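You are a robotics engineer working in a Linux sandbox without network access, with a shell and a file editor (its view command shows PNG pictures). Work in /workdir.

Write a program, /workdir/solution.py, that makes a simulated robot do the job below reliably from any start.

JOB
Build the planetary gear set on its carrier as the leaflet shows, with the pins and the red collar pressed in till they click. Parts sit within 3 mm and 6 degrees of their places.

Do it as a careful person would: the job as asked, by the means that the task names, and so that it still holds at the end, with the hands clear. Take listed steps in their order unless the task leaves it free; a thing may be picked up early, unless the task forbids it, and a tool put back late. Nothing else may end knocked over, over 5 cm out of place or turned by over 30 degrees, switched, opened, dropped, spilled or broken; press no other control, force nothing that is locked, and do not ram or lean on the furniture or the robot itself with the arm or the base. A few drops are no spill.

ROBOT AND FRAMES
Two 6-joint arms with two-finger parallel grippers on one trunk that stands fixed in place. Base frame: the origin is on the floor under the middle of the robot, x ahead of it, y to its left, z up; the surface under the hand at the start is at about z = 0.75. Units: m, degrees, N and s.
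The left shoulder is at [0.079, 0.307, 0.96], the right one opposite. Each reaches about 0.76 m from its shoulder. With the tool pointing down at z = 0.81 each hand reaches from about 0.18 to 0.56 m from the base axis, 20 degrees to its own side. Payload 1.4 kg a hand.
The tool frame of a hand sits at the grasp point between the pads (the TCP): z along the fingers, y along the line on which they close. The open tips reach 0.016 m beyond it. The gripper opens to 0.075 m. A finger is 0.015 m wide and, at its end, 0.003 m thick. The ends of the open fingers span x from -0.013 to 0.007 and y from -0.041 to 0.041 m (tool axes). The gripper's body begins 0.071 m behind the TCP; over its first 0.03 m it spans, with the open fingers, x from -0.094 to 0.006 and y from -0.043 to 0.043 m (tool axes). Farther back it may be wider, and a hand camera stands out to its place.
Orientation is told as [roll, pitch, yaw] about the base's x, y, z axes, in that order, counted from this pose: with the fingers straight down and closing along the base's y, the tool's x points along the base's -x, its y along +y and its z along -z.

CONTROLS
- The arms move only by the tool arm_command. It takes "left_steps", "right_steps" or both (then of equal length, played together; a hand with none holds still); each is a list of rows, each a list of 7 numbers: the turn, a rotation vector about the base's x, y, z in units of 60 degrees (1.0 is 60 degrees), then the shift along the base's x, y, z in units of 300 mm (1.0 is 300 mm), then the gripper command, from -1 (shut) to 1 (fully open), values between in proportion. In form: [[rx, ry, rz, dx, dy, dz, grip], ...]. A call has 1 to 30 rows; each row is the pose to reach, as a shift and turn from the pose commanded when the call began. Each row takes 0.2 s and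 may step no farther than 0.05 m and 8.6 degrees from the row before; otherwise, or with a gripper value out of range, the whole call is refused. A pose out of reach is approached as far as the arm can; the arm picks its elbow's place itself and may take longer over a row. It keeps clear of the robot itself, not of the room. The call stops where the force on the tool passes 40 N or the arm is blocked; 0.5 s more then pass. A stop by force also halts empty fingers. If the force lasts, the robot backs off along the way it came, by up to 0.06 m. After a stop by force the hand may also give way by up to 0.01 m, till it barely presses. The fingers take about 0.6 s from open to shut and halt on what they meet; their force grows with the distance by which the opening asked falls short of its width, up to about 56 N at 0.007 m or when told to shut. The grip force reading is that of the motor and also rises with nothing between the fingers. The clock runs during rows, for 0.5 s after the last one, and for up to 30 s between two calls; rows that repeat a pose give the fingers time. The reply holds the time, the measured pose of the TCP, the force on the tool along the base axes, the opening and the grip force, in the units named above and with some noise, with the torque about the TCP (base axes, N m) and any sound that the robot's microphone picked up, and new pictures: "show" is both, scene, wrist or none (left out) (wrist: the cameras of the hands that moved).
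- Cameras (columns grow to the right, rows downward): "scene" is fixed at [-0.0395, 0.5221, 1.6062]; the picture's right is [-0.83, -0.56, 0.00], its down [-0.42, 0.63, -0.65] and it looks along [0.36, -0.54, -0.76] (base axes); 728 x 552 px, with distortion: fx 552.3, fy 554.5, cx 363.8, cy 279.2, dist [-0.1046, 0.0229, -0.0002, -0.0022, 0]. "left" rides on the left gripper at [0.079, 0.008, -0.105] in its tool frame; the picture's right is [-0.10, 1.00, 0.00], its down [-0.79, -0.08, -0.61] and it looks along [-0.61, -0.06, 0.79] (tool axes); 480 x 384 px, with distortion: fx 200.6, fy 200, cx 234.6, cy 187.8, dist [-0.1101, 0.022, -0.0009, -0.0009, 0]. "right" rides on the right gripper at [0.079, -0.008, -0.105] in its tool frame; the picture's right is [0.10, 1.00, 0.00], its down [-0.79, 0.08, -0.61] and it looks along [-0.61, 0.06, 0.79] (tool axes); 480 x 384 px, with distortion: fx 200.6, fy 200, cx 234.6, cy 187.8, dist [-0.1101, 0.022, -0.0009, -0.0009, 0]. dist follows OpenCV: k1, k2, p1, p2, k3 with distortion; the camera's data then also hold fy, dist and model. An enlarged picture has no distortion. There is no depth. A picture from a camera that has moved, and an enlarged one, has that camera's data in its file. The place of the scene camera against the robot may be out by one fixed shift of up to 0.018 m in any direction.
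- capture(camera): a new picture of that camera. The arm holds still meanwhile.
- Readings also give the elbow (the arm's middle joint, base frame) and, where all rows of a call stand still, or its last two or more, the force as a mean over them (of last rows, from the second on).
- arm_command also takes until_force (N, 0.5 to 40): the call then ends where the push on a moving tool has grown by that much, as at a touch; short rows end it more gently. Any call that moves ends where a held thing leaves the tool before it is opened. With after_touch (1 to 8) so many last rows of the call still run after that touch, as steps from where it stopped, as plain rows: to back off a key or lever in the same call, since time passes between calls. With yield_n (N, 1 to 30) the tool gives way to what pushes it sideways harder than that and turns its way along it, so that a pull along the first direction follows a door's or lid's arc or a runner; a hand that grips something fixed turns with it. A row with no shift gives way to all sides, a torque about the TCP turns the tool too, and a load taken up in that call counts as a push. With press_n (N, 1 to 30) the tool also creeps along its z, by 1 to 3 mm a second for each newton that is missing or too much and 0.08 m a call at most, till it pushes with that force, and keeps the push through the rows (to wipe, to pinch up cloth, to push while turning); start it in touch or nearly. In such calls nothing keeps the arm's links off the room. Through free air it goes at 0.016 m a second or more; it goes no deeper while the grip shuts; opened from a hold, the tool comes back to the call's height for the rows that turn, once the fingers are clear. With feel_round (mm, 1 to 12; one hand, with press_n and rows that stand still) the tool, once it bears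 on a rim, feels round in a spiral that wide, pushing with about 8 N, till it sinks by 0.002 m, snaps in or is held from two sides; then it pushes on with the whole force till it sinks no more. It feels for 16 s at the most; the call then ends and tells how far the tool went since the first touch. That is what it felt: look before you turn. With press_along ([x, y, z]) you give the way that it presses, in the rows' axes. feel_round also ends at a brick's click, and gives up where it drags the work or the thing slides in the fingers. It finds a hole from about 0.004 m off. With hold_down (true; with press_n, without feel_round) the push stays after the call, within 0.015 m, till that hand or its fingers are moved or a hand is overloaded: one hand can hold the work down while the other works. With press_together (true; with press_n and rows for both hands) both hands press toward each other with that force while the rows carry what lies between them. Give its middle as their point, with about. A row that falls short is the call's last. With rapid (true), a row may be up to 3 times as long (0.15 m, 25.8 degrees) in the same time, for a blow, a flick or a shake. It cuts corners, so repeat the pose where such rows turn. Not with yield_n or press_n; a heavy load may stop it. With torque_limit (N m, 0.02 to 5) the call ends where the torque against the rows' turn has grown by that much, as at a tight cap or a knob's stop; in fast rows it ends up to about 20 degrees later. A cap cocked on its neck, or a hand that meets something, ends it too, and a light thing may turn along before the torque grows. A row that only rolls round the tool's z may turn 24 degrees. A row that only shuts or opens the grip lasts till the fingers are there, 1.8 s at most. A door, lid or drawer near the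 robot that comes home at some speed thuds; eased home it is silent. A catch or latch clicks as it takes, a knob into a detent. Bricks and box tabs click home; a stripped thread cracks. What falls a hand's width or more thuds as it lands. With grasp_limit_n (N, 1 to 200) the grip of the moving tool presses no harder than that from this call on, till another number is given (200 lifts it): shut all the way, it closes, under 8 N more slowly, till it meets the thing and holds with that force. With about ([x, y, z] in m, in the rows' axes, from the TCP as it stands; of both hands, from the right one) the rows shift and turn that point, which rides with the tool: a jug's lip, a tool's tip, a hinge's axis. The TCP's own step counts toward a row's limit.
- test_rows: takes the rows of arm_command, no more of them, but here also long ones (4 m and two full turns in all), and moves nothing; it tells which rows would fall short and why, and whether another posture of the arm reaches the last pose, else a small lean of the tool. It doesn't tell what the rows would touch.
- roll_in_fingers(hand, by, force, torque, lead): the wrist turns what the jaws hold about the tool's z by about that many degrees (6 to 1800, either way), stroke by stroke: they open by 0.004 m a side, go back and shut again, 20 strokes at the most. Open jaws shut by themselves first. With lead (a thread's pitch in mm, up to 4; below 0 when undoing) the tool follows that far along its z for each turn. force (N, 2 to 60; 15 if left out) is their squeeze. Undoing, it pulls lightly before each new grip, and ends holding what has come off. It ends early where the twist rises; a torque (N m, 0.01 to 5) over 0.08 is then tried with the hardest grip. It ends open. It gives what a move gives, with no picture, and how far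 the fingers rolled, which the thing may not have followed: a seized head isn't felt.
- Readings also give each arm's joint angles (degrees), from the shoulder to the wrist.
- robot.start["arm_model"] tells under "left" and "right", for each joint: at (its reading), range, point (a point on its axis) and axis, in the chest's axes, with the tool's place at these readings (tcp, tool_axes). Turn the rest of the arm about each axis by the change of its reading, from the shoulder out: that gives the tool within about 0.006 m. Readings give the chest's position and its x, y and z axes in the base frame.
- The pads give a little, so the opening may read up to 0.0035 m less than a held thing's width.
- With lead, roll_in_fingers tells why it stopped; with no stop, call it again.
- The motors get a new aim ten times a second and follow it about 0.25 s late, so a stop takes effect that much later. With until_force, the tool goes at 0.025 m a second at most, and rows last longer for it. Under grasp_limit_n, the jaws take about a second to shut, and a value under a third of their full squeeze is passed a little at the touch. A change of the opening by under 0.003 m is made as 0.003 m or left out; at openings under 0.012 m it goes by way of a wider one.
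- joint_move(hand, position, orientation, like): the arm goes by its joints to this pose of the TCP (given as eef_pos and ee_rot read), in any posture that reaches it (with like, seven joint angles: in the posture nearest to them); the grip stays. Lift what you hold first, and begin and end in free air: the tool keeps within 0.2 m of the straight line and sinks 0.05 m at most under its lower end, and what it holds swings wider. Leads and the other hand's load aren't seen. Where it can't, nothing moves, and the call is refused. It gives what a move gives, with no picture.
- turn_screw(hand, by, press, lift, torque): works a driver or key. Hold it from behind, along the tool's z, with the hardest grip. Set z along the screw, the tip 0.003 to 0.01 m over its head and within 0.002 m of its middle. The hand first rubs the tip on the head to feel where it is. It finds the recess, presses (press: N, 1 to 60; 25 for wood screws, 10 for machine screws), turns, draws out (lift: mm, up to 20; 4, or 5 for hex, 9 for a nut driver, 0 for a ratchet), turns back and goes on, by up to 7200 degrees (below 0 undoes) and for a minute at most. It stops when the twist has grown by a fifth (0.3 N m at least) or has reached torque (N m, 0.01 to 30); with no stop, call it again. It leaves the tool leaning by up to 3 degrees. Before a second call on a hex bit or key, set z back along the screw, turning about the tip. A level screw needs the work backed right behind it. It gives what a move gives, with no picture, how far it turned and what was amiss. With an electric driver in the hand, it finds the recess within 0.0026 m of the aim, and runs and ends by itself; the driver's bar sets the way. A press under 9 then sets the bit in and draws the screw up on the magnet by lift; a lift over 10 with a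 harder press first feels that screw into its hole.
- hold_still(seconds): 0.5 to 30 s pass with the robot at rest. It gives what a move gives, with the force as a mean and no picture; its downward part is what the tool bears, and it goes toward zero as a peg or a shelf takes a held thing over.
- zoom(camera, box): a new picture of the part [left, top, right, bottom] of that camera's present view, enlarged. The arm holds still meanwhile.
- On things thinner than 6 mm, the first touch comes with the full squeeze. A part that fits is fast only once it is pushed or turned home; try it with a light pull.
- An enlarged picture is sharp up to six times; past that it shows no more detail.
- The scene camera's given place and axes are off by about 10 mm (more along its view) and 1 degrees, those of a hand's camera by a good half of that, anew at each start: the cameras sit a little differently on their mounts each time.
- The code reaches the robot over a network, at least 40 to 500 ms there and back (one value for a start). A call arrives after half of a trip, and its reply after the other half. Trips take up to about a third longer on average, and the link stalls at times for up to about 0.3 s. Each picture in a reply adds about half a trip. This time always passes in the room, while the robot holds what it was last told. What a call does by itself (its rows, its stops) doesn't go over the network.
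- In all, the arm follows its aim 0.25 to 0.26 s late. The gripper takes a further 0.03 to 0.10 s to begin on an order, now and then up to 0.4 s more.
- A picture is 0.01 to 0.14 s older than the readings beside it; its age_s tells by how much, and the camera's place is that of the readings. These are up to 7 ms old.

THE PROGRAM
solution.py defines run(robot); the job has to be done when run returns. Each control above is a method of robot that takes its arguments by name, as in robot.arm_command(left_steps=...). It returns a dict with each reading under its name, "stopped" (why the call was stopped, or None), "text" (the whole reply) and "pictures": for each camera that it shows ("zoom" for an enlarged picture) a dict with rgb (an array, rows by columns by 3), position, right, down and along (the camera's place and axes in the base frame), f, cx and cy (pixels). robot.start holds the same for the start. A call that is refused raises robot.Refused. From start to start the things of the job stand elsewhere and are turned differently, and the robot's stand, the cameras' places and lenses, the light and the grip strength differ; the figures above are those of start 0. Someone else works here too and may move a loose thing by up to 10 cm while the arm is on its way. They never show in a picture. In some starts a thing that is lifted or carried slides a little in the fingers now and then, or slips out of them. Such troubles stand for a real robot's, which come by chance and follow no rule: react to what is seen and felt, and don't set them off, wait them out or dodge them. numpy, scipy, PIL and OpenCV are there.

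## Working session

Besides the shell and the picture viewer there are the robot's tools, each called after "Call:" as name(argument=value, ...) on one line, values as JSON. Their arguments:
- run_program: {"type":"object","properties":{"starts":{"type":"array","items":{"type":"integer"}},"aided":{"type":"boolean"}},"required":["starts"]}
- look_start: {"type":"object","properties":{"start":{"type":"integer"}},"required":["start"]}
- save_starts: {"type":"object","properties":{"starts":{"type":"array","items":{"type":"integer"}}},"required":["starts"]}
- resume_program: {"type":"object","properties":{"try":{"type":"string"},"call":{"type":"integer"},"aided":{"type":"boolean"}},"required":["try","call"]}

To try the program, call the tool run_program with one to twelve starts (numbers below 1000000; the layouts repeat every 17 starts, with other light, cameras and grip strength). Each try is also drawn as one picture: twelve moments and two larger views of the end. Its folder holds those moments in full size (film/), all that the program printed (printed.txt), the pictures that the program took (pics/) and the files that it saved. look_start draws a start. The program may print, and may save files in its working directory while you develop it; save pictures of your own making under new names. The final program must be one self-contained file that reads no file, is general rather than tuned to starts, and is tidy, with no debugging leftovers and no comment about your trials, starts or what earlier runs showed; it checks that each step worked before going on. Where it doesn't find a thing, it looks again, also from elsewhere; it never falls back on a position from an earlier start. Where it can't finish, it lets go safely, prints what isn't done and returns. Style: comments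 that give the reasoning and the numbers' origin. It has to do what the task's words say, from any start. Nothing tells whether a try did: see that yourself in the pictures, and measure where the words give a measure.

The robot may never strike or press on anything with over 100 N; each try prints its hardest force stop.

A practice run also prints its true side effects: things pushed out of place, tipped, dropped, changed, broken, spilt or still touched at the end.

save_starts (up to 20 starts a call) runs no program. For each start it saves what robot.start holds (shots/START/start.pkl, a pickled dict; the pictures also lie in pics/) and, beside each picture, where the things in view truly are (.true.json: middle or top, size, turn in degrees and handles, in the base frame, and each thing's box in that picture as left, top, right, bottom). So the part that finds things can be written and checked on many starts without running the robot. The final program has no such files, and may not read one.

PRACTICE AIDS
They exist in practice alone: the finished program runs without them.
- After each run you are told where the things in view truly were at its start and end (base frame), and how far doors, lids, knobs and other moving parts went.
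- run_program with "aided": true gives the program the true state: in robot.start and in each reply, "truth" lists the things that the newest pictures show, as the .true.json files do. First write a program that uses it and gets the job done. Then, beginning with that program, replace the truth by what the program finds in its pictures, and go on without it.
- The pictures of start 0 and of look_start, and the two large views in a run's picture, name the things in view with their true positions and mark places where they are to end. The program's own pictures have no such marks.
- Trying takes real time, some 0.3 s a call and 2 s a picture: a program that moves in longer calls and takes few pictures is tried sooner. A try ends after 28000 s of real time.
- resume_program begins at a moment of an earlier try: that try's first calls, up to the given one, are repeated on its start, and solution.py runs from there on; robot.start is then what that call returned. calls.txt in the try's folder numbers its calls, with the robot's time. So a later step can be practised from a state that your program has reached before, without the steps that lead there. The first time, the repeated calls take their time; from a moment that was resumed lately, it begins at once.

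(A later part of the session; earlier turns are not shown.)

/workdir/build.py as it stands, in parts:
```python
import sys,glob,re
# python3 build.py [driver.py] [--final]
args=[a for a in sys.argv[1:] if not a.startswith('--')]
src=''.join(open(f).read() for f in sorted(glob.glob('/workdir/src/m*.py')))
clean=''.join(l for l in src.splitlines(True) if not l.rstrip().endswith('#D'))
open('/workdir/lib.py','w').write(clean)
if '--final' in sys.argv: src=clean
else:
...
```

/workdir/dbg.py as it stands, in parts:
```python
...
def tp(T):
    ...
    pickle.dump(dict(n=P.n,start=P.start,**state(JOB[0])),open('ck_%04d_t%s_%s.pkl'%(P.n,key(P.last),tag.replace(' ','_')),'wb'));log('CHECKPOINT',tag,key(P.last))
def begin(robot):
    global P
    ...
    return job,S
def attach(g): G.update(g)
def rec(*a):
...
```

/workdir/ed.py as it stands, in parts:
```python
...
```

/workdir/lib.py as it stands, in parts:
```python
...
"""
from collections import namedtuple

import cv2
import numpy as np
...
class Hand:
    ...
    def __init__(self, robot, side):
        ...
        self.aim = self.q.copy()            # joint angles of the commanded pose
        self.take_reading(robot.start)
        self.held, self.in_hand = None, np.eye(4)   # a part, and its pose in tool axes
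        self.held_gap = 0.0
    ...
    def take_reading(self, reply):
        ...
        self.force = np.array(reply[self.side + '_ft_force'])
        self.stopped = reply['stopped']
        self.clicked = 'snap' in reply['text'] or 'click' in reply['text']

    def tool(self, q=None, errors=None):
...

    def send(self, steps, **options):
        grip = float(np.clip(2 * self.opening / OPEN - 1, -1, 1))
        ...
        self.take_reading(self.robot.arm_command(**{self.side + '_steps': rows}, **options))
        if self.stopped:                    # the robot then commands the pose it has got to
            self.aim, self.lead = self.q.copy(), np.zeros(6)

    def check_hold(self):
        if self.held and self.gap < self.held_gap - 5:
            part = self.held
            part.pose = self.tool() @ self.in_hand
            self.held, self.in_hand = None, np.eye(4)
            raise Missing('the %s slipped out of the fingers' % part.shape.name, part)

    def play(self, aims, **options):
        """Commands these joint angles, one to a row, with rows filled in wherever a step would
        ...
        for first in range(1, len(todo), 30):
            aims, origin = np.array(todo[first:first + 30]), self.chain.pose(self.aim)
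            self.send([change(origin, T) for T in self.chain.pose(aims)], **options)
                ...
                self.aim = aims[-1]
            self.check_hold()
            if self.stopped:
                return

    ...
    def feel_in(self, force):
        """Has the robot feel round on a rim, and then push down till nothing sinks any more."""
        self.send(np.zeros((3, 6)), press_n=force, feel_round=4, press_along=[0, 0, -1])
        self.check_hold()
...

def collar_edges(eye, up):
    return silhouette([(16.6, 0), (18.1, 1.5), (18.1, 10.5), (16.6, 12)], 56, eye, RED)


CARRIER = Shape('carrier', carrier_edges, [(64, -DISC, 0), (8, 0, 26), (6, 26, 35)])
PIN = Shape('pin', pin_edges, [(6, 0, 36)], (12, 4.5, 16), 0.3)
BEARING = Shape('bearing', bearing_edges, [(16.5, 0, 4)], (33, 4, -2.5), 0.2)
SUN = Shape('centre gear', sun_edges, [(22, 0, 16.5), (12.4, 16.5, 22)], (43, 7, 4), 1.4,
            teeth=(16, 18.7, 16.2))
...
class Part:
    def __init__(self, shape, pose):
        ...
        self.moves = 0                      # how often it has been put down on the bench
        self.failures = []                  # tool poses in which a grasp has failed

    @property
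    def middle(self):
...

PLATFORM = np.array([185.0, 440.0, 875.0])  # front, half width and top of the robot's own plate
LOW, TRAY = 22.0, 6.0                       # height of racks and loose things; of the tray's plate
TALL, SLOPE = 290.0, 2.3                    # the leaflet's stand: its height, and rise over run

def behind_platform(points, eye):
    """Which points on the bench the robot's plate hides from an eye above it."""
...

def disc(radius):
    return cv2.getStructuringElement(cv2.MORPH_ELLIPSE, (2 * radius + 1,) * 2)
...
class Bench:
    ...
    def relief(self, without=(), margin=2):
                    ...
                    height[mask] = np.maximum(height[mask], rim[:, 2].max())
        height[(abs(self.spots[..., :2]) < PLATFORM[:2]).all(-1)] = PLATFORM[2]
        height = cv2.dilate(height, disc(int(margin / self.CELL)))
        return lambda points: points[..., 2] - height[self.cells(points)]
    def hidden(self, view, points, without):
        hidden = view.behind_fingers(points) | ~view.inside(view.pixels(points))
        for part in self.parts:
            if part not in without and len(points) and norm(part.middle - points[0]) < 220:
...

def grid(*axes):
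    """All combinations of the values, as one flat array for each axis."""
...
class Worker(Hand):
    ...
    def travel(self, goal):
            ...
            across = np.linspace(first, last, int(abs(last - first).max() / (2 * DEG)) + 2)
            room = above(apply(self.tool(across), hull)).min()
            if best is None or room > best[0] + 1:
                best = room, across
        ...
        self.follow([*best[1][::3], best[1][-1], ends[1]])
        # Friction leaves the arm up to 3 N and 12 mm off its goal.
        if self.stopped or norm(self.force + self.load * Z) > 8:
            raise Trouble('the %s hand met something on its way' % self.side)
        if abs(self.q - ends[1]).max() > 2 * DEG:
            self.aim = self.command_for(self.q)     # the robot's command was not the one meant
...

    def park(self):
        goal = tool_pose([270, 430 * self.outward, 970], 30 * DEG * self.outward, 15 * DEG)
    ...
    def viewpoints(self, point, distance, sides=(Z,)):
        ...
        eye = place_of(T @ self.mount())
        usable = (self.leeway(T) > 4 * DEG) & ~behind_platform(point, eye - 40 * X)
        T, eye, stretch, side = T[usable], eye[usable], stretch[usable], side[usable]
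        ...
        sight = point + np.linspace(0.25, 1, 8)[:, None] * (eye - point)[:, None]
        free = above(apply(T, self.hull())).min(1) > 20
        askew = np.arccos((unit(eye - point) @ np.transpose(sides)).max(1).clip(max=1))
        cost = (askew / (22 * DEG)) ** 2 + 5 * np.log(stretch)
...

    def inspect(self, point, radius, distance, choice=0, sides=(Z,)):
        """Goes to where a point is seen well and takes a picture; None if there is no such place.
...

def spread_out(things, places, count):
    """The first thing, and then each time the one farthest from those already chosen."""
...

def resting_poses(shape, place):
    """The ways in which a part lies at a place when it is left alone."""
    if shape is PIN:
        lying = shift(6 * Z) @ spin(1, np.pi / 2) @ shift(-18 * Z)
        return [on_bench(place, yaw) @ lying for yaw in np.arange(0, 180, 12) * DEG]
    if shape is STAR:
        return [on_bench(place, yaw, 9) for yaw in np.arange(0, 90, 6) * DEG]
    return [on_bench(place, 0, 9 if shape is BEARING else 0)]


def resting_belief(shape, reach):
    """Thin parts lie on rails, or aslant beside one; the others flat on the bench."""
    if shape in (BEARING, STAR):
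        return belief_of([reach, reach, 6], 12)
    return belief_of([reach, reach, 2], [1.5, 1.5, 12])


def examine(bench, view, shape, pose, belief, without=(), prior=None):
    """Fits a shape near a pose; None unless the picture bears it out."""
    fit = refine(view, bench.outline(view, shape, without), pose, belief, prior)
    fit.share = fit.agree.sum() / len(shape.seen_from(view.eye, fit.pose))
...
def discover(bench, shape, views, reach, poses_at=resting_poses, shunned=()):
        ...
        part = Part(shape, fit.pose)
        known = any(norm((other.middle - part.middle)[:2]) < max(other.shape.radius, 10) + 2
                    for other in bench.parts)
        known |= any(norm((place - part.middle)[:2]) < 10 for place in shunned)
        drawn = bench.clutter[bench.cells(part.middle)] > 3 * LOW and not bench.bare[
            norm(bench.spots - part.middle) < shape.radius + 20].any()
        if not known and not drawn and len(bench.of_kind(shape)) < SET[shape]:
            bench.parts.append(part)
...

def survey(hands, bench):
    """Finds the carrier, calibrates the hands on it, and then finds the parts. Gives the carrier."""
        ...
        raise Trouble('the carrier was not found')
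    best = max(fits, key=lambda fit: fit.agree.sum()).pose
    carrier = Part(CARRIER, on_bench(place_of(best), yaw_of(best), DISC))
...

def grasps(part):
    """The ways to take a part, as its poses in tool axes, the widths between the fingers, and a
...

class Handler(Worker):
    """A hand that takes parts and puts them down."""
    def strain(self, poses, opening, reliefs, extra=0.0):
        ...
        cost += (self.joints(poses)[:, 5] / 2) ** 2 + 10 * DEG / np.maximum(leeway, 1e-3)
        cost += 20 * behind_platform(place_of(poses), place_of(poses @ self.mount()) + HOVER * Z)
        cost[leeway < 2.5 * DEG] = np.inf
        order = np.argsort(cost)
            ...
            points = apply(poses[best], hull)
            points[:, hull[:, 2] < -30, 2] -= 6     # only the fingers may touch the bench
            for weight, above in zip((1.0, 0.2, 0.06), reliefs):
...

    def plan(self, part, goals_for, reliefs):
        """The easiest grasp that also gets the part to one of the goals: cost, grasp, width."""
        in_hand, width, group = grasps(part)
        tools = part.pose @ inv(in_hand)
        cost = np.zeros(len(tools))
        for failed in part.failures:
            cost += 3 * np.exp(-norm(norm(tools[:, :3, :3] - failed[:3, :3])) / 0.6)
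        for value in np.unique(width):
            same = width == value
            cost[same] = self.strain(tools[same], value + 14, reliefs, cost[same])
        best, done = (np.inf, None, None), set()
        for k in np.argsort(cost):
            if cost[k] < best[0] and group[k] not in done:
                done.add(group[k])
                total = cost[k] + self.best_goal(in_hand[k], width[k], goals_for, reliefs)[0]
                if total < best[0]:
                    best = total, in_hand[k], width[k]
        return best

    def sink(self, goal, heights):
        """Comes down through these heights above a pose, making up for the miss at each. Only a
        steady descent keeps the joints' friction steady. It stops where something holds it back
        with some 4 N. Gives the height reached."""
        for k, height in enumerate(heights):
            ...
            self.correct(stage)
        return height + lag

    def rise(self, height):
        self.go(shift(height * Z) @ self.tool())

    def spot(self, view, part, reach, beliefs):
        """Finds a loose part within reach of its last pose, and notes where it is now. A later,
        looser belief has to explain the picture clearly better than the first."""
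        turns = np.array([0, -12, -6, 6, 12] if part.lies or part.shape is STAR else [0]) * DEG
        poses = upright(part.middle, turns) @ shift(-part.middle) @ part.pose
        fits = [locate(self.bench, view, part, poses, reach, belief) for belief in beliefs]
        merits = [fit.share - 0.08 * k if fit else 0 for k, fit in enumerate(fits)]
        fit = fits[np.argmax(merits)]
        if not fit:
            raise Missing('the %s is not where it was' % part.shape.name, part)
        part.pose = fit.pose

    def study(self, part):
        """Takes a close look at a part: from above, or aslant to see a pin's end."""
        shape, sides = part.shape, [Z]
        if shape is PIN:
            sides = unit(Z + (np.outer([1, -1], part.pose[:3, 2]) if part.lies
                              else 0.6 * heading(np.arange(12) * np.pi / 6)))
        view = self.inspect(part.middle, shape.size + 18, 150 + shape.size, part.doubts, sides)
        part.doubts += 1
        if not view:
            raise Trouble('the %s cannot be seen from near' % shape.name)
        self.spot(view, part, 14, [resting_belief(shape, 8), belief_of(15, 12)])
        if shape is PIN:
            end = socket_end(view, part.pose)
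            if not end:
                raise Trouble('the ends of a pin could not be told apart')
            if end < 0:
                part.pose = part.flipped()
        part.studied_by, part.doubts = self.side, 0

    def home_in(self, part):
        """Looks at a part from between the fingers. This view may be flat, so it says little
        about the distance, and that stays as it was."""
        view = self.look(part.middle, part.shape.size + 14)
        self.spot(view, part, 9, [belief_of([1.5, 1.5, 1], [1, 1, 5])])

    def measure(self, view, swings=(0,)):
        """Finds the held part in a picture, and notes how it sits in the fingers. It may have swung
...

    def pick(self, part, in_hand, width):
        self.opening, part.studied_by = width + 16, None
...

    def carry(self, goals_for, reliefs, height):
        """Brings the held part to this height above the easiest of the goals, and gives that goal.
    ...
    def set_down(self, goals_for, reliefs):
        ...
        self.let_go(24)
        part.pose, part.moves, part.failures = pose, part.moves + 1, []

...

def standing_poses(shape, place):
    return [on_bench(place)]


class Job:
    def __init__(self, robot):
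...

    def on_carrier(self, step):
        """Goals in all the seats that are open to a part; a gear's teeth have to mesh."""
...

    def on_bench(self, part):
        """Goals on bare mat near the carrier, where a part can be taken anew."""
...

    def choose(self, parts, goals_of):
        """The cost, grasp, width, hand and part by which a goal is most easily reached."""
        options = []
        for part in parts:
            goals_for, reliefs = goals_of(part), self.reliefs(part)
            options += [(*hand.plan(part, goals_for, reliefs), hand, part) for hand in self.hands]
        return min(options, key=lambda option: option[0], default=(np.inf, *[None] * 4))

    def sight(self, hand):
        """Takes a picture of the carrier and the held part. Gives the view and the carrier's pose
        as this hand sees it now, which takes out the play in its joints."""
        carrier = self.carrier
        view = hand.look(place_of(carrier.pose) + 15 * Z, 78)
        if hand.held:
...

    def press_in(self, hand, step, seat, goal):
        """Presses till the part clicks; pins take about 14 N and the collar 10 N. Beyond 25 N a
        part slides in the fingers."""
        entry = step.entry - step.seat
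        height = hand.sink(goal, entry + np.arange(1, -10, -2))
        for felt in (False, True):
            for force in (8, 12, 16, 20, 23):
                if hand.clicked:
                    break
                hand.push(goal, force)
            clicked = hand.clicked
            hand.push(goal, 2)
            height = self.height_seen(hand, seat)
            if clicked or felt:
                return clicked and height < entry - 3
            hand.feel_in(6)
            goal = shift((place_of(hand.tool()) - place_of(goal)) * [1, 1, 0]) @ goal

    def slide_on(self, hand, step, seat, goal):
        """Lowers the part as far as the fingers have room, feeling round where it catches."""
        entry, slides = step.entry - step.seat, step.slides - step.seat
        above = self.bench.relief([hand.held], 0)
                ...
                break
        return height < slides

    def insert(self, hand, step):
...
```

```bash
cd /workdir && cat > e1.py <<'E'
from ed import *
# ---- arm
sub('m2',"""        self.take_reading(robot.start)
""","""        self.clicked = False                # whether a part has been heard to snap in
        self.take_reading(robot.start)
""")
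sub('m2',"""        self.stopped = reply['stopped']
        self.clicked = 'snap' in reply['text'] or 'click' in reply['text']
""","""        self.stopped = reply['stopped'] or 'out of reach' in reply['text']
        self.clicked |= any(sound in str(reply.get('heard')) for sound in ('snap', 'click'))
""")
between('m2','    def send(self','        if self.stopped:   ',"""    def rows(self, aims):
        \"\"\"These joint angles as the robot takes them: shifts and turns from the present command.\"\"\"
        origin, grip = self.chain.pose(self.aim), float(min(2 * self.opening / OPEN - 1, 1))
        steps = [change(origin, T) for T in self.chain.pose(np.array(aims))]
        return {self.side + '_steps': [
            [*(step[3:] / (60 * DEG)).tolist(), *(step[:3] / 300).tolist(), grip] for step in steps]}

    def send(self, aims, **options):
        self.take_reading(self.robot.arm_command(**self.rows(aims), **options))
        self.aim = aims[-1]
""")
between('m2',"            self.aim, self.lead = self.q.copy(), np.zeros(6)\n","    def play(","""            self.aim, self.lead = self.q.copy(), np.zeros(6)
        if self.held and self.gap < self.held_gap - 5:
            part = self.held
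            part.pose = self.tool() @ self.in_hand
            self.held, self.in_hand = None, np.eye(4)
            raise Missing('the %s slipped out of the fingers' % part.shape.name, part)

""")
sub('m2','def play(self, aims, **options):','def play(self, aims):')
between('m2',"            aims, origin = np.array(todo[first","            if self.stopped:\n                return","            self.send(todo[first:first + 30])\n")
sub('m2',"self.send(np.zeros((3, 6)), press_n","self.send([self.aim] * 3, press_n")
sub('m2',"  #D\n        self.check_hold()\n","  #D\n")
# ---- parts
between('m4','def collar_edges','CARRIER = Shape','''def collar_edges(eye, up):
    edges = silhouette([(16.6, 0), (18.1, 1.5), (18.1, 10.5), (16.6, 12)], 56, eye, RED)
    if unit(eye)[2] < 0.8:                  # seen this flat, the top glares white
        edges[edges[:, 2] > 10.4, 9:] = EITHER
    return edges


''')
sub('m4',"""        self.failures = []                  # tool poses in which a grasp has failed
""","""        self.failures = []                  # tool poses in which a grasp has failed
        self.barred = []                    # tool poses in which the robot is in its own way
""")
# ---- bench
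between('m5','PLATFORM = ','LOW, TRAY',"""# Front, half width and top of the plate that the arms stand on, from where the robot stops short.
PLATE = np.array([168.0, 440.0, 846.0])
""")
between('m5','def behind_platform','def disc(','''def off_plate(points):
    return (abs(points) - PLATE).max(-1)


def behind_plate(points, eye):
    """Which points on the bench the robot's plate hides from an eye above it."""
    share = (PLATE[2] - points[..., 2:]) / np.maximum(eye[..., 2:] - points[..., 2:], 1)
    crossing = points + share.clip(0, 1) * (eye - points)
    return ((np.minimum(crossing[..., 0], points[..., 0] + 25) < PLATE[0])
            & (abs(crossing[..., 1]) < PLATE[1]))


''')
sub('m5',"        height[(abs(self.spots[..., :2]) < PLATFORM[:2]).all(-1)] = PLATFORM[2]\n","")
sub('m5',"""        hidden = view.behind_fingers(points) | ~view.inside(view.pixels(points))
""","""        hidden = view.behind_fingers(points) | behind_plate(points, view.eye)
        hidden |= ~view.inside(view.pixels(points))
""")
# ---- worker
sub('m6',"""            room = above(apply(self.tool(across), hull)).min()
""","""            points = apply(self.tool(across), hull)
            room = min(above(points).min(), off_plate(points).min() - 20)
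""")
between('m6',"        # Friction leaves the arm up","        if abs(self.q - ends[1])","""        # Friction alone leaves the arm up to 12 mm off its goal, or reads as several newtons.
        held_off = norm(self.force + self.load * Z) > 8 and norm(change(goal, self.tool())[:3]) > 12
        if self.stopped or held_off:
            raise Trouble('the %s hand met something on its way' % self.side)
""")
sub('m6',"    def park(self):",'''    def reaches(self, goal):
        """Asks the robot whether, with the fingers as they are, it gets there clear of itself."""
        q = self.joints(goal)
        path = [*np.linspace(self.raised(self.q, 950), self.raised(q, 950), 6), q]
        return 'would meet' not in self.robot.test_rows(**self.rows(path))['text']

    def park(self):''')
sub('m6',"~behind_platform(point, eye - 40 * X)","~behind_plate(point - 15 * X, eye - 40 * X)")
sub('m6',"""        free = above(apply(T, self.hull())).min(1) > 20
""","""        points = apply(T, self.hull())
        free = (above(points).min(1) > 20) & (off_plate(points).min(1) > 35)
""")
between('m6','    def inspect(self','def spread_out','''    def face(self, point, distance, choice=0, sides=(Z,)):
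        """Goes to where a point is seen well, if there is such a place. A higher choice looks
        from another side."""
        poses = self.viewpoints(point, distance, sides)[:60]
        if len(poses):
            self.travel(spread_out(poses, self.joints(poses), choice + 1)[-1])
        return len(poses) > 0

    def inspect(self, point, radius, distance, choice=0, sides=(Z,)):
        return self.look(point, radius) if self.face(point, distance, choice, sides) else None


''')
sub('m6',"def grid(*axes):","""ASLANT = unit(Z + 0.62 * heading(np.arange(12) * np.pi / 6))    # sides that show heights


def grid(*axes):""")
# ---- survey
between('m7','def resting_poses','def resting_belief','''def resting_poses(shape, place):
    """The ways in which a part lies at a place when it is left alone."""
    if shape is PIN:
        lying = shift(6 * Z) @ spin(1, np.pi / 2) @ shift(-18 * Z)
        return [on_bench(place, yaw) @ lying for yaw in np.arange(0, 180, 12) * DEG]
    if shape is STAR:
        return [on_bench(place, yaw, 9) for yaw in np.arange(0, 90, 6) * DEG]
    return [on_bench(place, 0, 9 if shape is BEARING else 0)]


def standing_poses(shape, place):
    return [on_bench(place)]


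def poses_on_disc(shape, place):
    poses = resting_poses(shape, place)
    return shift((DISC - 9 * (shape in (BEARING, STAR))) * Z) @ poses


''')
between('m7',"        known = any(norm((other","        known |= any","""        known = any(norm((other.middle - part.middle)[:2]) < max(other.shape.radius, 10) + 2
                    for other in bench.parts if other.shape is not CARRIER)
        # What is over the carrier lies on its disc, and nothing else is that high.
        over = any(norm((other.middle - part.middle)[:2]) < 64 for other in bench.of_kind(CARRIER))
        known |= over != (part.middle[2] > TABLE + DISC - 5)
""")
between('m7','def survey(hands','    best = max(fits','''def survey(hands, bench, offset):
    """Finds the carrier, calibrates the hands on it and then finds the parts. Gives the carrier."""
    bench.parts.clear()
    for hand in hands:
        hand.park()
    views = [view for hand in hands for view in sweep(hand, offset)]
    fits = [find_carrier(bench, view, view.target, 130, np.arange(-45, 45, 7.5) * DEG)
            for view in views if abs(view.target[1]) < 260]
    fits = [fit for fit in fits if fit]
    if not fits:
        raise Trouble('the carrier was not found')
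''')
# ---- handling
between('m8','def grasps(part)','class Handler','''class Grasp(namedtuple('Grasp', 'in_hand width skew')):
    """A part's pose in the shut fingers, the width between them, and the angle by which they turn
    it as they shut."""

    def pose(self, part):
        return upright(part.middle, self.skew) @ shift(-part.middle) @ part.pose @ inv(self.in_hand)

    @property
    def opening(self):
        return np.rint(self.width + 16 + 20 * abs(self.skew))


def grasps(part):
    """All ways to take a part, as one Grasp of arrays, and a number that they share if they differ
    only by the part's symmetry."""
    shape = part.shape
    width, ahead, depth = shape.hold
    if not part.lies:
        # A pad rests on two teeth of a gear, or between two arms of the star plate.
        count = shape.teeth[0] if shape.teeth else 4 if shape is STAR else 24
        sides = [-52, 52] if shape is RING else [0]     # the ring is taken by its wall
        yaw, lean, side = grid((np.arange(count) + 0.5) * 2 * np.pi / count,
                               np.arange(0, 56, 5) * DEG, sides)
        corner = shift(side[:, None] * Y + depth * Z - ahead * X)
        frame = np.eye(4) if part.stands else inv(part.pose) @ part.flipped()
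        width, skew, group = np.full_like(yaw, width), 0 * yaw, lean + side
    else:
        # Across its near end, so that the far end can be stood on. Where there is no room for
        # that: across its middle, if need be askew, or from end to end.
        yaw, lean, skew = grid(np.arange(4) * np.pi / 2, np.arange(1, 56, 3) * DEG,
                               np.array([0, -20, 20, -40, 40]) * DEG)
        across = abs(np.cos(yaw)) > 0.5
        by_end = across & (lean > 30 * DEG)
        keep = (skew == 0) | (across & ~by_end)
        yaw, lean, skew, across, by_end = (v[keep] for v in (yaw, lean, skew, across, by_end))
        ahead = np.where(by_end, shape.height / 2 - 5, np.where(across, -5, 2))
        corner = shift(-ahead[:, None] * X - (shape.radius + 1) * Z)
        frame = inv(part.pose) @ upright(part.middle, np.arctan2(*part.pose[1::-1, 2]))
        width, group = np.where(across, width, shape.height), lean + 9 * yaw
    tools = frame @ spin(2, yaw) @ corner @ spin(1, np.pi - lean) @ shift(-CORNER)
    return Grasp(inv(tools), width, skew), group


def attitudes(shape, in_hand):
    """The poses, over the origin, in which a part so held can be put on the bench. A pin may lie
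    or stand; any other part is put as nearly upright as the hand can lean."""
    x, y, z = in_hand[:3, 2]
    leans = wrap(np.arctan2(-x, -z) + np.arange(4) * np.pi / 2)
    leans = leans[abs(leans) < 60 * DEG] if shape is PIN else leans[:1].clip(-55 * DEG, 55 * DEG)
    for lean in [20 * DEG] if abs(y) > 0.7 else leans:
        pose = tool_pose(np.zeros(3), 0.0, lean) @ in_hand
        if abs(pose[2, 2]) > 0.94:
            pose = twist(np.r_[0, 0, 0, np.cross(pose[:3, 2], np.sign(pose[2, 2]) * Z)]) @ pose
        part = Part(shape, pose)
        yield shift(-np.r_[part.middle[:2], np.vstack(part.rims())[:, 2].min()]) @ pose


''')
sub('m8',"""        cost += 20 * behind_platform(place_of(poses), place_of(poses @ self.mount()) + HOVER * Z)
""","""        cost += 20 * behind_plate(place_of(poses) - 15 * X,
                                  place_of(poses @ self.mount()) + HOVER * Z)
""")
sub('m8',"""            points[:, hull[:, 2] < -30, 2] -= 6 ""","""            cost[best] += 2 * (8 - off_plate(points).min(1)).clip(0)
            points[:, hull[:, 2] < -30, 2] -= 6 """)
between('m8','    def plan(self','    def sink(self','''    def plan(self, part, goals_for, reliefs):
        """The cost of the easiest grasp that also gets the part to a goal, and that grasp."""
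        ways, group = grasps(part)
        tools = ways.pose(part)
        cost = 12 * abs(ways.skew)
        for failed in part.failures:
            cost += 4 * np.exp(-norm(norm(tools[:, :3, :3] - failed[:3, :3])) / 0.6)
        for barred in part.barred:
            cost[norm(norm(tools[:, :3, :3] - barred[:3, :3])) < 0.06] = np.inf
        for opening in np.unique(ways.opening):
            same = ways.opening == opening
            cost[same] = self.strain(tools[same], opening - 2, reliefs, cost[same])
        best, done = (np.inf, None), set()
        for k in np.argsort(cost):
            if cost[k] < best[0] and group[k] not in done:
                done.add(group[k])
                grasp = Grasp(*(values[k] for values in ways))
                total = cost[k] + self.best_goal(grasp.in_hand, grasp.width, goals_for, reliefs)[0]
                if total < best[0]:
                    best = total, grasp
        return best

''')
between('m8','    def study(self','    def measure(self','''    def study(self, part):
        """Takes a close look at a part: from above, or aslant to see a pin's end. If three looks
        don't tell its ends apart, it counts as it is; it is looked at again once it stands."""
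        shape, sides = part.shape, [Z]
        if shape is PIN:
            sides = unit(Z + np.outer([1, -1], part.pose[:3, 2])) if part.lies else ASLANT
        view = self.inspect(part.middle, shape.size + 18, 150 + shape.size, part.doubts, sides)
        part.doubts += 1
        if not view:
            raise Trouble('the %s cannot be seen from near' % shape.name)
        self.spot(view, part, 14, [resting_belief(shape, 8), belief_of(15, 12)])
        end = socket_end(view, part.pose) if shape is PIN else 1
        if end < 0:
            part.pose = part.flipped()
        if end or part.doubts > 2:
            part.studied_by, part.doubts = self.side, 0

    def home_in(self, part):
        """Looks at a part from between the fingers, unless the robot's plate is in the way. This
        view may be flat, so it says little about the distance, and that stays as it was."""
        if not behind_plate(part.middle - part.shape.size / 2 * X, place_of(self.camera())):
            view = self.look(part.middle, part.shape.size + 14)
            self.spot(view, part, 9, [belief_of([1.5, 1.5, 1], [1, 1, 5])])

''')
between('m8','    def pick(self','    def carry(self','''    def pick(self, part, grasp):
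        dbg.log('PICK', self.side, part.shape.name, dbg.tp(grasp.pose(part)), grasp.skew)  #D
        part.studied_by = None
        part.failures.append(grasp.pose(part))          # until it has worked
        self.travel(shift(HOVER * Z) @ grasp.pose(part))
        for heights in ([HOVER, 27, 20, 15, 12], [9, 6, 4, 2, 0]):
            self.home_in(part)
            goal = grasp.pose(part)
            height = self.sink(goal, heights)
            if height > heights[-1] + 6:
                raise Trouble('the fingers could not get down to the %s' % part.shape.name)
        if height > 1.5:
            self.sink(goal, [0, -1])
        self.grip(0)
        dbg.log('gripped', self.gap, dbg.d6(goal, self.tool()))  #D
        # The pads give, so the gap reads up to 3.5 mm less than the width.
        if not -5 < self.gap - grasp.width < 3:
            self.grip(grasp.opening)
            raise Trouble('the fingers missed the %s' % part.shape.name)
        miss = inv(self.tool()) @ goal
        miss[1, 3] = 0                                  # the pads have centred the part
        self.held, self.held_gap, self.in_hand = part, self.gap, miss @ grasp.in_hand
        self.rise(HOVER)
        dbg.log('lifted', self.gap, self.force, self.in_hand[:3, 3])  #D

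''')
sub('m8',"part.pose, part.moves, part.failures = pose, part.moves + 1, []","part.pose, part.moves, part.failures, part.barred = pose, part.moves + 1, [], []")
# ---- job
between('m9','\n\ndef standing_poses','class Job','OFFSETS = (0, 75, -40, 35)                  # each sweep of the bench looks from other places\n\n\n')
between('m9','    def on_carrier(self','    def on_bench(self','''    def open_seats(self, step):
        taken = [place_of(part.seat) for part in self.seated(step.shape)]
        return [shift(place + step.seat * Z) for place in step.places
                if all(norm((place - other)[:2]) > 10 for other in taken)]

    def on_carrier(self, step):
        """Goals in all the seats that are open to a part; a gear's teeth have to mesh."""
        shape = step.shape
        count = shape.teeth[0] if shape.teeth else 4 if shape is STAR else 24
        yaws = np.arange(count) * 2 * np.pi / count
        if shape in (PINION, RING):
            # On each line of centres a tooth faces a gap, and all tooth counts divide by four.
            yaws = yaws + (np.pi * (shape is PINION) - self.phase) / count
        goals = self.carrier.pose @ np.vstack([seat @ spin(2, yaws) for seat in self.open_seats(step)])
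        return lambda hand, in_hand: (goals, 0)

''')
between('m9','    def choose(self','    def sight(self','''    def choose(self, parts, goals_of):
        """The cost, grasp, hand and part by which a goal is most easily reached. A hand that has
        already looked at a part is given the edge."""
        options = []
        for part in parts:
            goals_for, reliefs = goals_of(part), self.reliefs(part)
            for hand in self.hands:
                cost, grasp = hand.plan(part, goals_for, reliefs)
                options.append((cost - 2 * (part.studied_by == hand.side), grasp, hand, part))
        dbg.log('options', np.array([o[0] for o in options]))  #D
        return min(options, key=lambda option: option[0], default=(np.inf, None, None, None))

''')
between('m9','    def press_in(self','    def slide_on(self','''    def press_in(self, hand, step, seat, goal):
        """Presses till the part clicks, which takes 10 to 20 N; beyond 25 N a part slides in the
        fingers. Gives the height above the seat at which it ends."""
        hand.clicked = False
        height = hand.sink(goal, step.entry - step.seat + np.arange(1, -10, -2))
        dbg.log('reached', height, 'entry', step.entry - step.seat)  #D
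        for felt in (False, True):
            if felt:
                hand.feel_in(6)
                goal = shift((place_of(hand.tool()) - place_of(goal)) * [1, 1, 0]) @ goal
            for force in (8, 12, 16, 20, 23):
                if not hand.clicked:
                    hand.push(goal, force)
                    dbg.log('push', force, dbg.d6(goal, hand.tool()), hand.force, hand.clicked)  #D
            hand.push(goal, 2)
            self.height_seen(hand, seat)  #D
            if hand.clicked:
                return 0
        return np.inf

''')
sub('m9','''feeling round where it catches."""''','''feeling round where it catches.
        Gives the height above the seat at which it ends."""''')
between('m9',"        return height < slides\n",None,'''        return height

    def insert(self, hand, step):
        part, entry = hand.held, step.entry - step.seat
        # What the camera judges worst is the held part's distance, so later tries vary that.
        for offset in (0, 2, -2):
            seat = inv(self.carrier.pose) @ hand.carry(
                self.on_carrier(step), self.reliefs(part), entry + 21)
            dbg.log('INSERT', part.shape.name, seat[:3, 3])  #D
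            aside = shift(offset * heading(yaw_of(hand.tool())))
            for heights in ([18, 15, 12], [9, 7, 5], [3]):
                goal = aside @ self.sight(hand)[1] @ seat @ inv(hand.in_hand)
                hand.sink(goal, entry + np.array(heights))
            height = (self.slide_on if step.slides else self.press_in)(hand, step, seat, goal)
            if height < (step.slides or step.entry) - step.seat:
                hand.let_go(8)
                part.pose = self.carrier.pose @ seat
                # Let go above its seat, it has to be seen there; else it only must not be seen
                # to have come up again.
                if not step.slides or not self.look_into(hand, step, part, [seat]):
                    if height > 2:
                        raise Missing('the %s is not in its seat' % part.shape.name, part)
                    part.seat = seat
                if part.seat is None:
                    raise Trouble('the %s is stuck above its seat' % part.shape.name)
                return
            hand.go(shift((entry + 15) * Z) @ goal)
        raise Trouble('the %s does not go in' % part.shape.name)

    def look_into(self, hand, step, part, seats, needed=0.0):
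        """Looks, from up to three sides, for a part in or above one of these seats, and notes where
        it is. Tells whether it was found, with at least the support needed."""
        belief, found = belief_of([0.6, 0.6, 3], [2, 2, 8]), False
        for choice in range(3):
            hand.face(place_of(self.carrier.pose), 200, choice, ASLANT)
            view, carrier = self.sight(hand)
            fits = []
            for seat in seats:
                for height in np.arange(0, step.entry - step.seat + 2, 2.5):
                    fit = examine(self.bench, view, part.shape, carrier @ shift(height * Z) @ seat,
                                  belief, [part])
                    if fit and fit.support > needed:
                        fit.seat = seat if change(carrier @ seat, fit.pose)[2] < 3 else None
                        fits.append(fit)
            dbg.log('SEATED', unit(view.eye - place_of(carrier))[2], np.array([[f.share * 10, change(carrier @ seats[0], f.pose)[2]] for f in fits[:6]]), dbg.truth(place_of(carrier @ seats[0]) + part.shape.height / 2 * Z))  #D
            if fits:
                fit = max(fits, key=lambda fit: fit.share - 0.1 * (fit.seat is None))
                dbg.show('seat', view, fit)  #D
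                found, part.seat = True, fit.seat
                part.pose = self.carrier.pose @ (inv(carrier) @ fit.pose if fit.seat is None
                                                 else fit.seat)
            if part.seat is not None:
                break
        return found

    def read_phase(self, hand):
        """Looks from above at how the meshed gears stand."""
        if hand.face(place_of(self.carrier.pose), 200):
            view, carrier = self.sight(hand)
            total = 0
            for part in self.seated(SUN) + self.seated(PINION):
                clarity, pose = self.bench.teeth(view, part.shape, carrier @ part.seat, [part])
                turn = part.shape.teeth[0] * yaw_of(inv(carrier) @ pose)
                total += clarity ** 2 * np.exp(1j * (turn if part.shape is SUN else np.pi - turn))
                dbg.log('phase', clarity, wrap(turn if part.shape is SUN else np.pi - turn) / DEG)  #D
            self.phase = np.angle(total)

    def advance(self, step):
        """Takes the next move toward getting one more part of this step in its place: straight
        there if that is easy enough, else to a spot from which it will be."""
        loose = [part for part in self.bench.of_kind(step.shape) if part.seat is None]
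        if not loose:
            return self.hunt(step)
        loose = [part for part in loose if part.studied_by or part.doubts] or loose
        cost, grasp, hand, part = self.choose(
            [part for part in loose if part.stands], lambda part: self.on_carrier(step))
        direct = part is not None and cost < 45 + 25 * part.moves
        if not direct:
            cost, grasp, hand, part = self.choose(loose, self.on_bench)
        if cost == np.inf:
            raise Missing('no hand reaches the %s' % step.shape.name, part)
        self.use(hand)
        if part.studied_by != hand.side:
            return hand.study(part)
        hand.grip(grasp.opening)
        if not hand.reaches(grasp.pose(part)):
            dbg.log('barred', hand.side, cost, dbg.tp(grasp.pose(part)), grasp.skew)  #D
            return part.barred.append(grasp.pose(part))
        hand.pick(part, grasp)
        if not direct:
            return hand.set_down(self.on_bench(part), self.reliefs(part))
        self.insert(hand, step)
        if step.shape in (SUN, PINION):
            self.read_phase(hand)

    def hunt(self, step, place=None):
        """Looks for a missing part: round its last place, all over the bench, and in its seats."""
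        bench, shape = self.bench, step.shape
        known = len(bench.of_kind(shape))
        # What has twice looked like a part from afar and not from near is passed over at first.
        shunned = [spot for spot in self.missed if (norm(self.missed - spot) < 10).sum() > 1]

        def found(views, shunned):
            for poses_at in (resting_poses, standing_poses, poses_on_disc):
                discover(bench, shape, views, 170, poses_at, shunned)
                if len(bench.of_kind(shape)) > known:
                    dbg.log('FOUND', shape.name, bench.parts[-1].middle, dbg.truth(bench.parts[-1].middle))  #D
                    return True

        if place is not None:
            offsets = [0 * X, 0 * X, *110 * heading(np.arange(5) * 0.4 * np.pi)]
            for k, offset in enumerate(offsets):
                spot = place_of(on_bench(place + offset, height=10))
                hand = self.use(min(self.hands, key=lambda hand: norm(hand.chain.base - spot)))
                view = hand.inspect(spot, 130, 290, k == 1)
                if view: dbg.show('hunt', view)  #D
                if view and found([view], shunned):
                    return
        self.sweeps += 1
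        offset = OFFSETS[self.sweeps % len(OFFSETS)]
        views = [view for hand in self.hands for view in sweep(self.use(hand), offset)]
        if found(views, shunned):
            return
        part = Part(shape, np.eye(4))
        if self.look_into(self.use(self.hands[0]), step, part, self.open_seats(step), 0.6):
            bench.parts.append(part)
        elif not found(views, ()):
            raise Trouble('a %s cannot be found' % shape.name)

    def back_off(self):
        for hand in self.hands:
            if hand.tool()[2, 3] < TABLE + 110:
                hand.lead = np.zeros(6)
                hand.rise(25)

    def clear_hands(self):
        """After a setback: backs off, and puts down whatever is still held."""
        self.back_off()
        for hand in self.hands:
            if hand.held:
                hand.set_down(self.on_bench(hand.held), self.reliefs(hand.held))

    def prepare(self):
        for offset in OFFSETS:
            try:
                self.carrier = survey(self.hands, self.bench, offset)
                return
            except self.setbacks as setback:
                dbg.log('TROUBLE', setback.args[0])  #D
                reason = setback
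                self.back_off()
        raise reason

    def work_through(self, step):
        """Does one step of the leaflet. Every move begins with a look, so after a setback it simply
        goes on from what is then seen."""
        count, setbacks, upset, lost = len(step.places), 0, False, None
        for _ in range(60 + 30 * count):    # a part takes two to six moves when all goes well
            try:
                if upset:
                    self.clear_hands()
                    upset = False
                elif lost:
                    part, lost = lost, None
                    self.hunt(step, part.middle)
                elif len(self.seated(step.shape)) < count:
                    self.advance(step)
                else:
                    return
            except self.setbacks as setback:
                dbg.log('TROUBLE', setback.args[0])  #D
                setbacks, upset = setbacks + 1, True
                if isinstance(setback, Missing):
                    lost = setback.args[1]
                    self.bench.parts.remove(lost)
                    self.missed.append(lost.middle)
                if setbacks > 5 + 3 * count:
                    raise
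        raise Trouble('the %s cannot be brought to its seat' % step.shape.name)

    def finish(self):
        """Gets both hands empty and clear, and tells what is left undone."""
        for hand in self.hands:
            with suppress(*self.setbacks):
                if hand.held:
                    self.clear_hands()
            with suppress(*self.setbacks):
                if hand.held:               # lowers it where it is till it bears on something
                    hand.sink(hand.tool(), np.arange(-4, -200, -4))
                    hand.let_go(16)
            with suppress(*self.setbacks):
                hand.park()
        left = ['%s (%d)' % (step.shape.name, len(self.open_seats(step)))
                for step in STEPS if self.open_seats(step)]
        print('Not in place: ' + ', '.join(left) if left else 'The gear set is built.')


def run(robot):
    robot = dbg.Proxy(robot)  #D
    job = Job(robot)
    dbg.begin(robot, job)  #D
    try:
        job.prepare()
        dbg.surveyed()  #D
        for step in STEPS:
            if dbg.skip(step.shape.name): continue  #D
            job.work_through(step)
    except job.setbacks as setback:
        print('Stopped:', setback.args[0])
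    except Exception: dbg.log(dbg.traceback.format_exc()); print('CRASH')  #D
    job.finish()
''')
sub('m1',"from collections import namedtuple\n","from collections import namedtuple\nfrom contextlib import suppress\n")
E
python3 e1.py && python3 - <<'E'
s=open('/workdir/dbg.py').read()
i=s.index('def begin(robot)');j=s.index('def attach')
s=s[:i]+'''def begin(robot,job):
    global P
    P=robot;JOB[0]=job;pickle.dump(P.start,open('start.pkl','wb'))
def surveyed():
    job=JOB[0]
    log('found',[len(job.bench.of_kind(s)) for s in G['SET']],job.carrier.pose[:3,3])
    for h in job.hands: log(h.errors*np.r_[[57.3]*6,[1]*6,[57.3]*3,1,1,1])
    pickle.dump(dict(n=P.n,start=P.start,**state(job)),open('ck_survey.pkl','wb'))
'''+s[j:]
open('/workdir/dbg.py','w').write(s)
E
python3 build.py && python3 -m pyflakes lib.py; awk 'length>100{print FILENAME": "FNR}' lib.py
```

```text
lib.py: 285
lib.py: 777
lib.py: 1524
python3.13: No module named pyflakes
```

```bash
cd /workdir && cat > o14.py <<'E'
from off import *
import time
job,hand,view=ld('026_start0',434)
job.carrier=job.bench.parts[0]
for shape,p in ((PIN,[181,-233,756]),(COLLAR,[195,-386,756])):
  part=nearest(job,np.array(p),shape);part.barred=[];print(part.middle)
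  for h in job.hands:
    part.barred=[]
    for k in range(6):
        t=time.time();c,g=h.plan(part,job.on_bench(part),job.reliefs(part))
        if g is None: break
        T=g.pose(part);print(h.side,'%.1f'%c,dbg.tp(T),g.skew/DEG,g.opening,'plate %.0f'%off_plate(apply(T,hand_hull(g.opening,h.mount()))).min(),'nominal',h.chain.pose(h.joints(T))[:3,3],'%.1fs'%(time.time()-t));part.barred.append(T)
E
python3 o14.py
```

```text
[ 180.42 -233.63  756.72]
left 72.1 [ 186.85 -225.79  764.75 -129.33   49.     -0.  ] 0.0 52.0 plate -16 nominal [ 186.96 -231.22  776.59] 0.2s
left 74.8 [ 186.34 -226.41  765.15 -129.33   46.     -0.  ] 0.0 52.0 plate -18 nominal [ 186.34 -232.36  776.65] 0.2s
left 76.3 [ 187.34 -225.19  764.3  -129.33   52.     -0.  ] 0.0 52.0 plate -14 nominal [ 187.55 -230.05  776.46] 0.2s
left 79.5 [ 185.82 -227.04  765.51 -129.33   43.      0.  ] 0.0 52.0 plate -21 nominal [ 185.68 -233.48  776.64] 0.1s
left 84.8 [ 187.81 -224.61  763.81 -129.33   55.      0.  ] 0.0 52.0 plate -13 nominal [ 188.09 -228.85  776.27] 0.2s
left 88.4 [ 185.29 -227.69  765.83 -129.33   40.      0.  ] 0.0 52.0 plate -23 nominal [ 184.99 -234.56  776.55] 0.2s
right 54.8 [ 191.14 -233.51  765.82    0.67    1.     -0.  ] 40.0 42.0 plate 5 nominal [ 197.58 -231.04  765.86] 0.1s
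right 60.8 [ 190.54 -237.18  765.82  -19.33    1.     -0.  ] 20.0 35.0 plate -0 nominal [ 198.11 -235.56  766.14] 0.1s
right 63.1 [ 190.29 -233.52  766.1     0.67    4.     -0.  ] 40.0 42.0 plate 1 nominal [ 196.92 -230.8   766.61] 0.1s
right 69.2 [ 189.73 -236.9   766.1   -19.33    4.     -0.  ] 20.0 35.0 plate -4 nominal [ 197.46 -234.94  766.83] 0.2s
right 72.1 [ 189.42 -233.53  766.33    0.67    7.     -0.  ] 40.0 42.0 plate -4 nominal [ 196.21 -230.55  767.33] 0.2s
right 75.3 [ 188.71 -240.43  765.82  -39.33    1.     -0.  ] 0.0 28.0 plate -9 nominal [ 197.22 -239.86  766.49] 0.2s
[ 191.72 -389.7   755.85]
left 103.1 [ 192.72 -375.03  765.89  -93.55   55.22   -0.48] 0.0 52.0 plate -20 nominal [ 190.22 -382.01  784.15] 0.1s
left 142.1 [ 188.9  -375.3   765.92  -78.55   55.09   -0.52] 0.0 52.0 plate -38 nominal [ 185.87 -383.95  783.92] 0.1s
left 210.8 [ 185.28 -376.54  765.96  -63.55   54.95   -0.53] 0.0 52.0 plate -57 nominal [ 182.11 -386.9   783.1 ] 0.1s
right 23.7 [ 192.82 -389.73  767.84   -3.55   -0.48   -0.22] 0.0 52.0 plate 9 nominal [ 199.56 -394.14  767.39] 0.1s
right 23.8 [ 192.81 -389.47  767.84   11.45   -0.52   -0.09] 0.0 52.0 plate 9 nominal [ 199.   -393.49  767.5 ] 0.1s
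right 30.8 [ 192.77 -389.98  767.85  -18.55   -0.41   -0.34] 0.0 52.0 plate 4 nominal [ 199.99 -394.97  767.37] 0.1s
right 35.2 [ 191.42 -389.75  768.32   11.45    4.48   -0.09] 0.0 52.0 plate 2 nominal [ 197.87 -394.38  768.75] 0.1s
right 35.3 [ 191.41 -389.64  768.32   -3.55    4.52   -0.22] 0.0 52.0 plate 2 nominal [ 198.44 -394.56  768.7 ] 0.1s
right 42.8 [ 192.72 -389.22  767.84   26.45   -0.53    0.05] 0.0 52.0 plate -1 nominal [ 198.37 -393.06  767.69] 0.1s
```

```bash
cd /workdir && python3 - <<'E'
from ed import *
sub('m8',"""        ahead = np.where(by_end, shape.height / 2 - 5, np.where(across, -5, 2))
""","""        ahead = np.where(by_end, shape.height / 2 - 5, 1)
""")
E
python3 build.py && python3 o14.py | grep right | head -6; for n in 285 777 1524; do sed -n ${n}p lib.py; done
```

```text
right 54.9 [ 185.14 -233.58  765.82    0.67    1.     -0.  ] 40.0 42.0 plate 5 nominal [ 191.52 -231.01  765.87] 0.1s
right 63.2 [ 184.29 -233.59  766.1     0.67    4.     -0.  ] 40.0 42.0 plate 1 nominal [ 190.86 -230.76  766.62] 0.1s
right 72.3 [ 184.87 -235.19  765.82  -19.33    1.     -0.  ] 20.0 35.0 plate -6 nominal [ 192.38 -233.41  766.16] 0.1s
right 72.3 [ 183.43 -233.6   766.33    0.67    7.     -0.  ] 40.0 42.0 plate -4 nominal [ 190.15 -230.49  767.33] 0.2s
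right 77.4 [ 184.07 -236.62  765.82  -39.33    1.     -0.  ] 0.0 28.0 plate -11 nominal [ 192.5  -235.82  766.53] 0.2s
right 79.4 [ 184.07 -234.91  766.1   -19.33    4.     -0.  ] 20.0 35.0 plate -9 nominal [ 191.71 -232.77  766.84] 0.2s
            [*(step[3:] / (60 * DEG)).tolist(), *(step[:3] / 300).tolist(), grip] for step in steps]}
        shares = ((np.array([0, self.shape.height]) - points[:, 2:]) / (eye - points)[:, 2:]).clip(0)
        goals = self.carrier.pose @ np.vstack([seat @ spin(2, yaws) for seat in self.open_seats(step)])
```

```bash
cd /workdir && df -h . | tail -1; du -sh runs
```

```text
/dev/vda        252G  3.3G   78G   4% /
1.7G	runs
```

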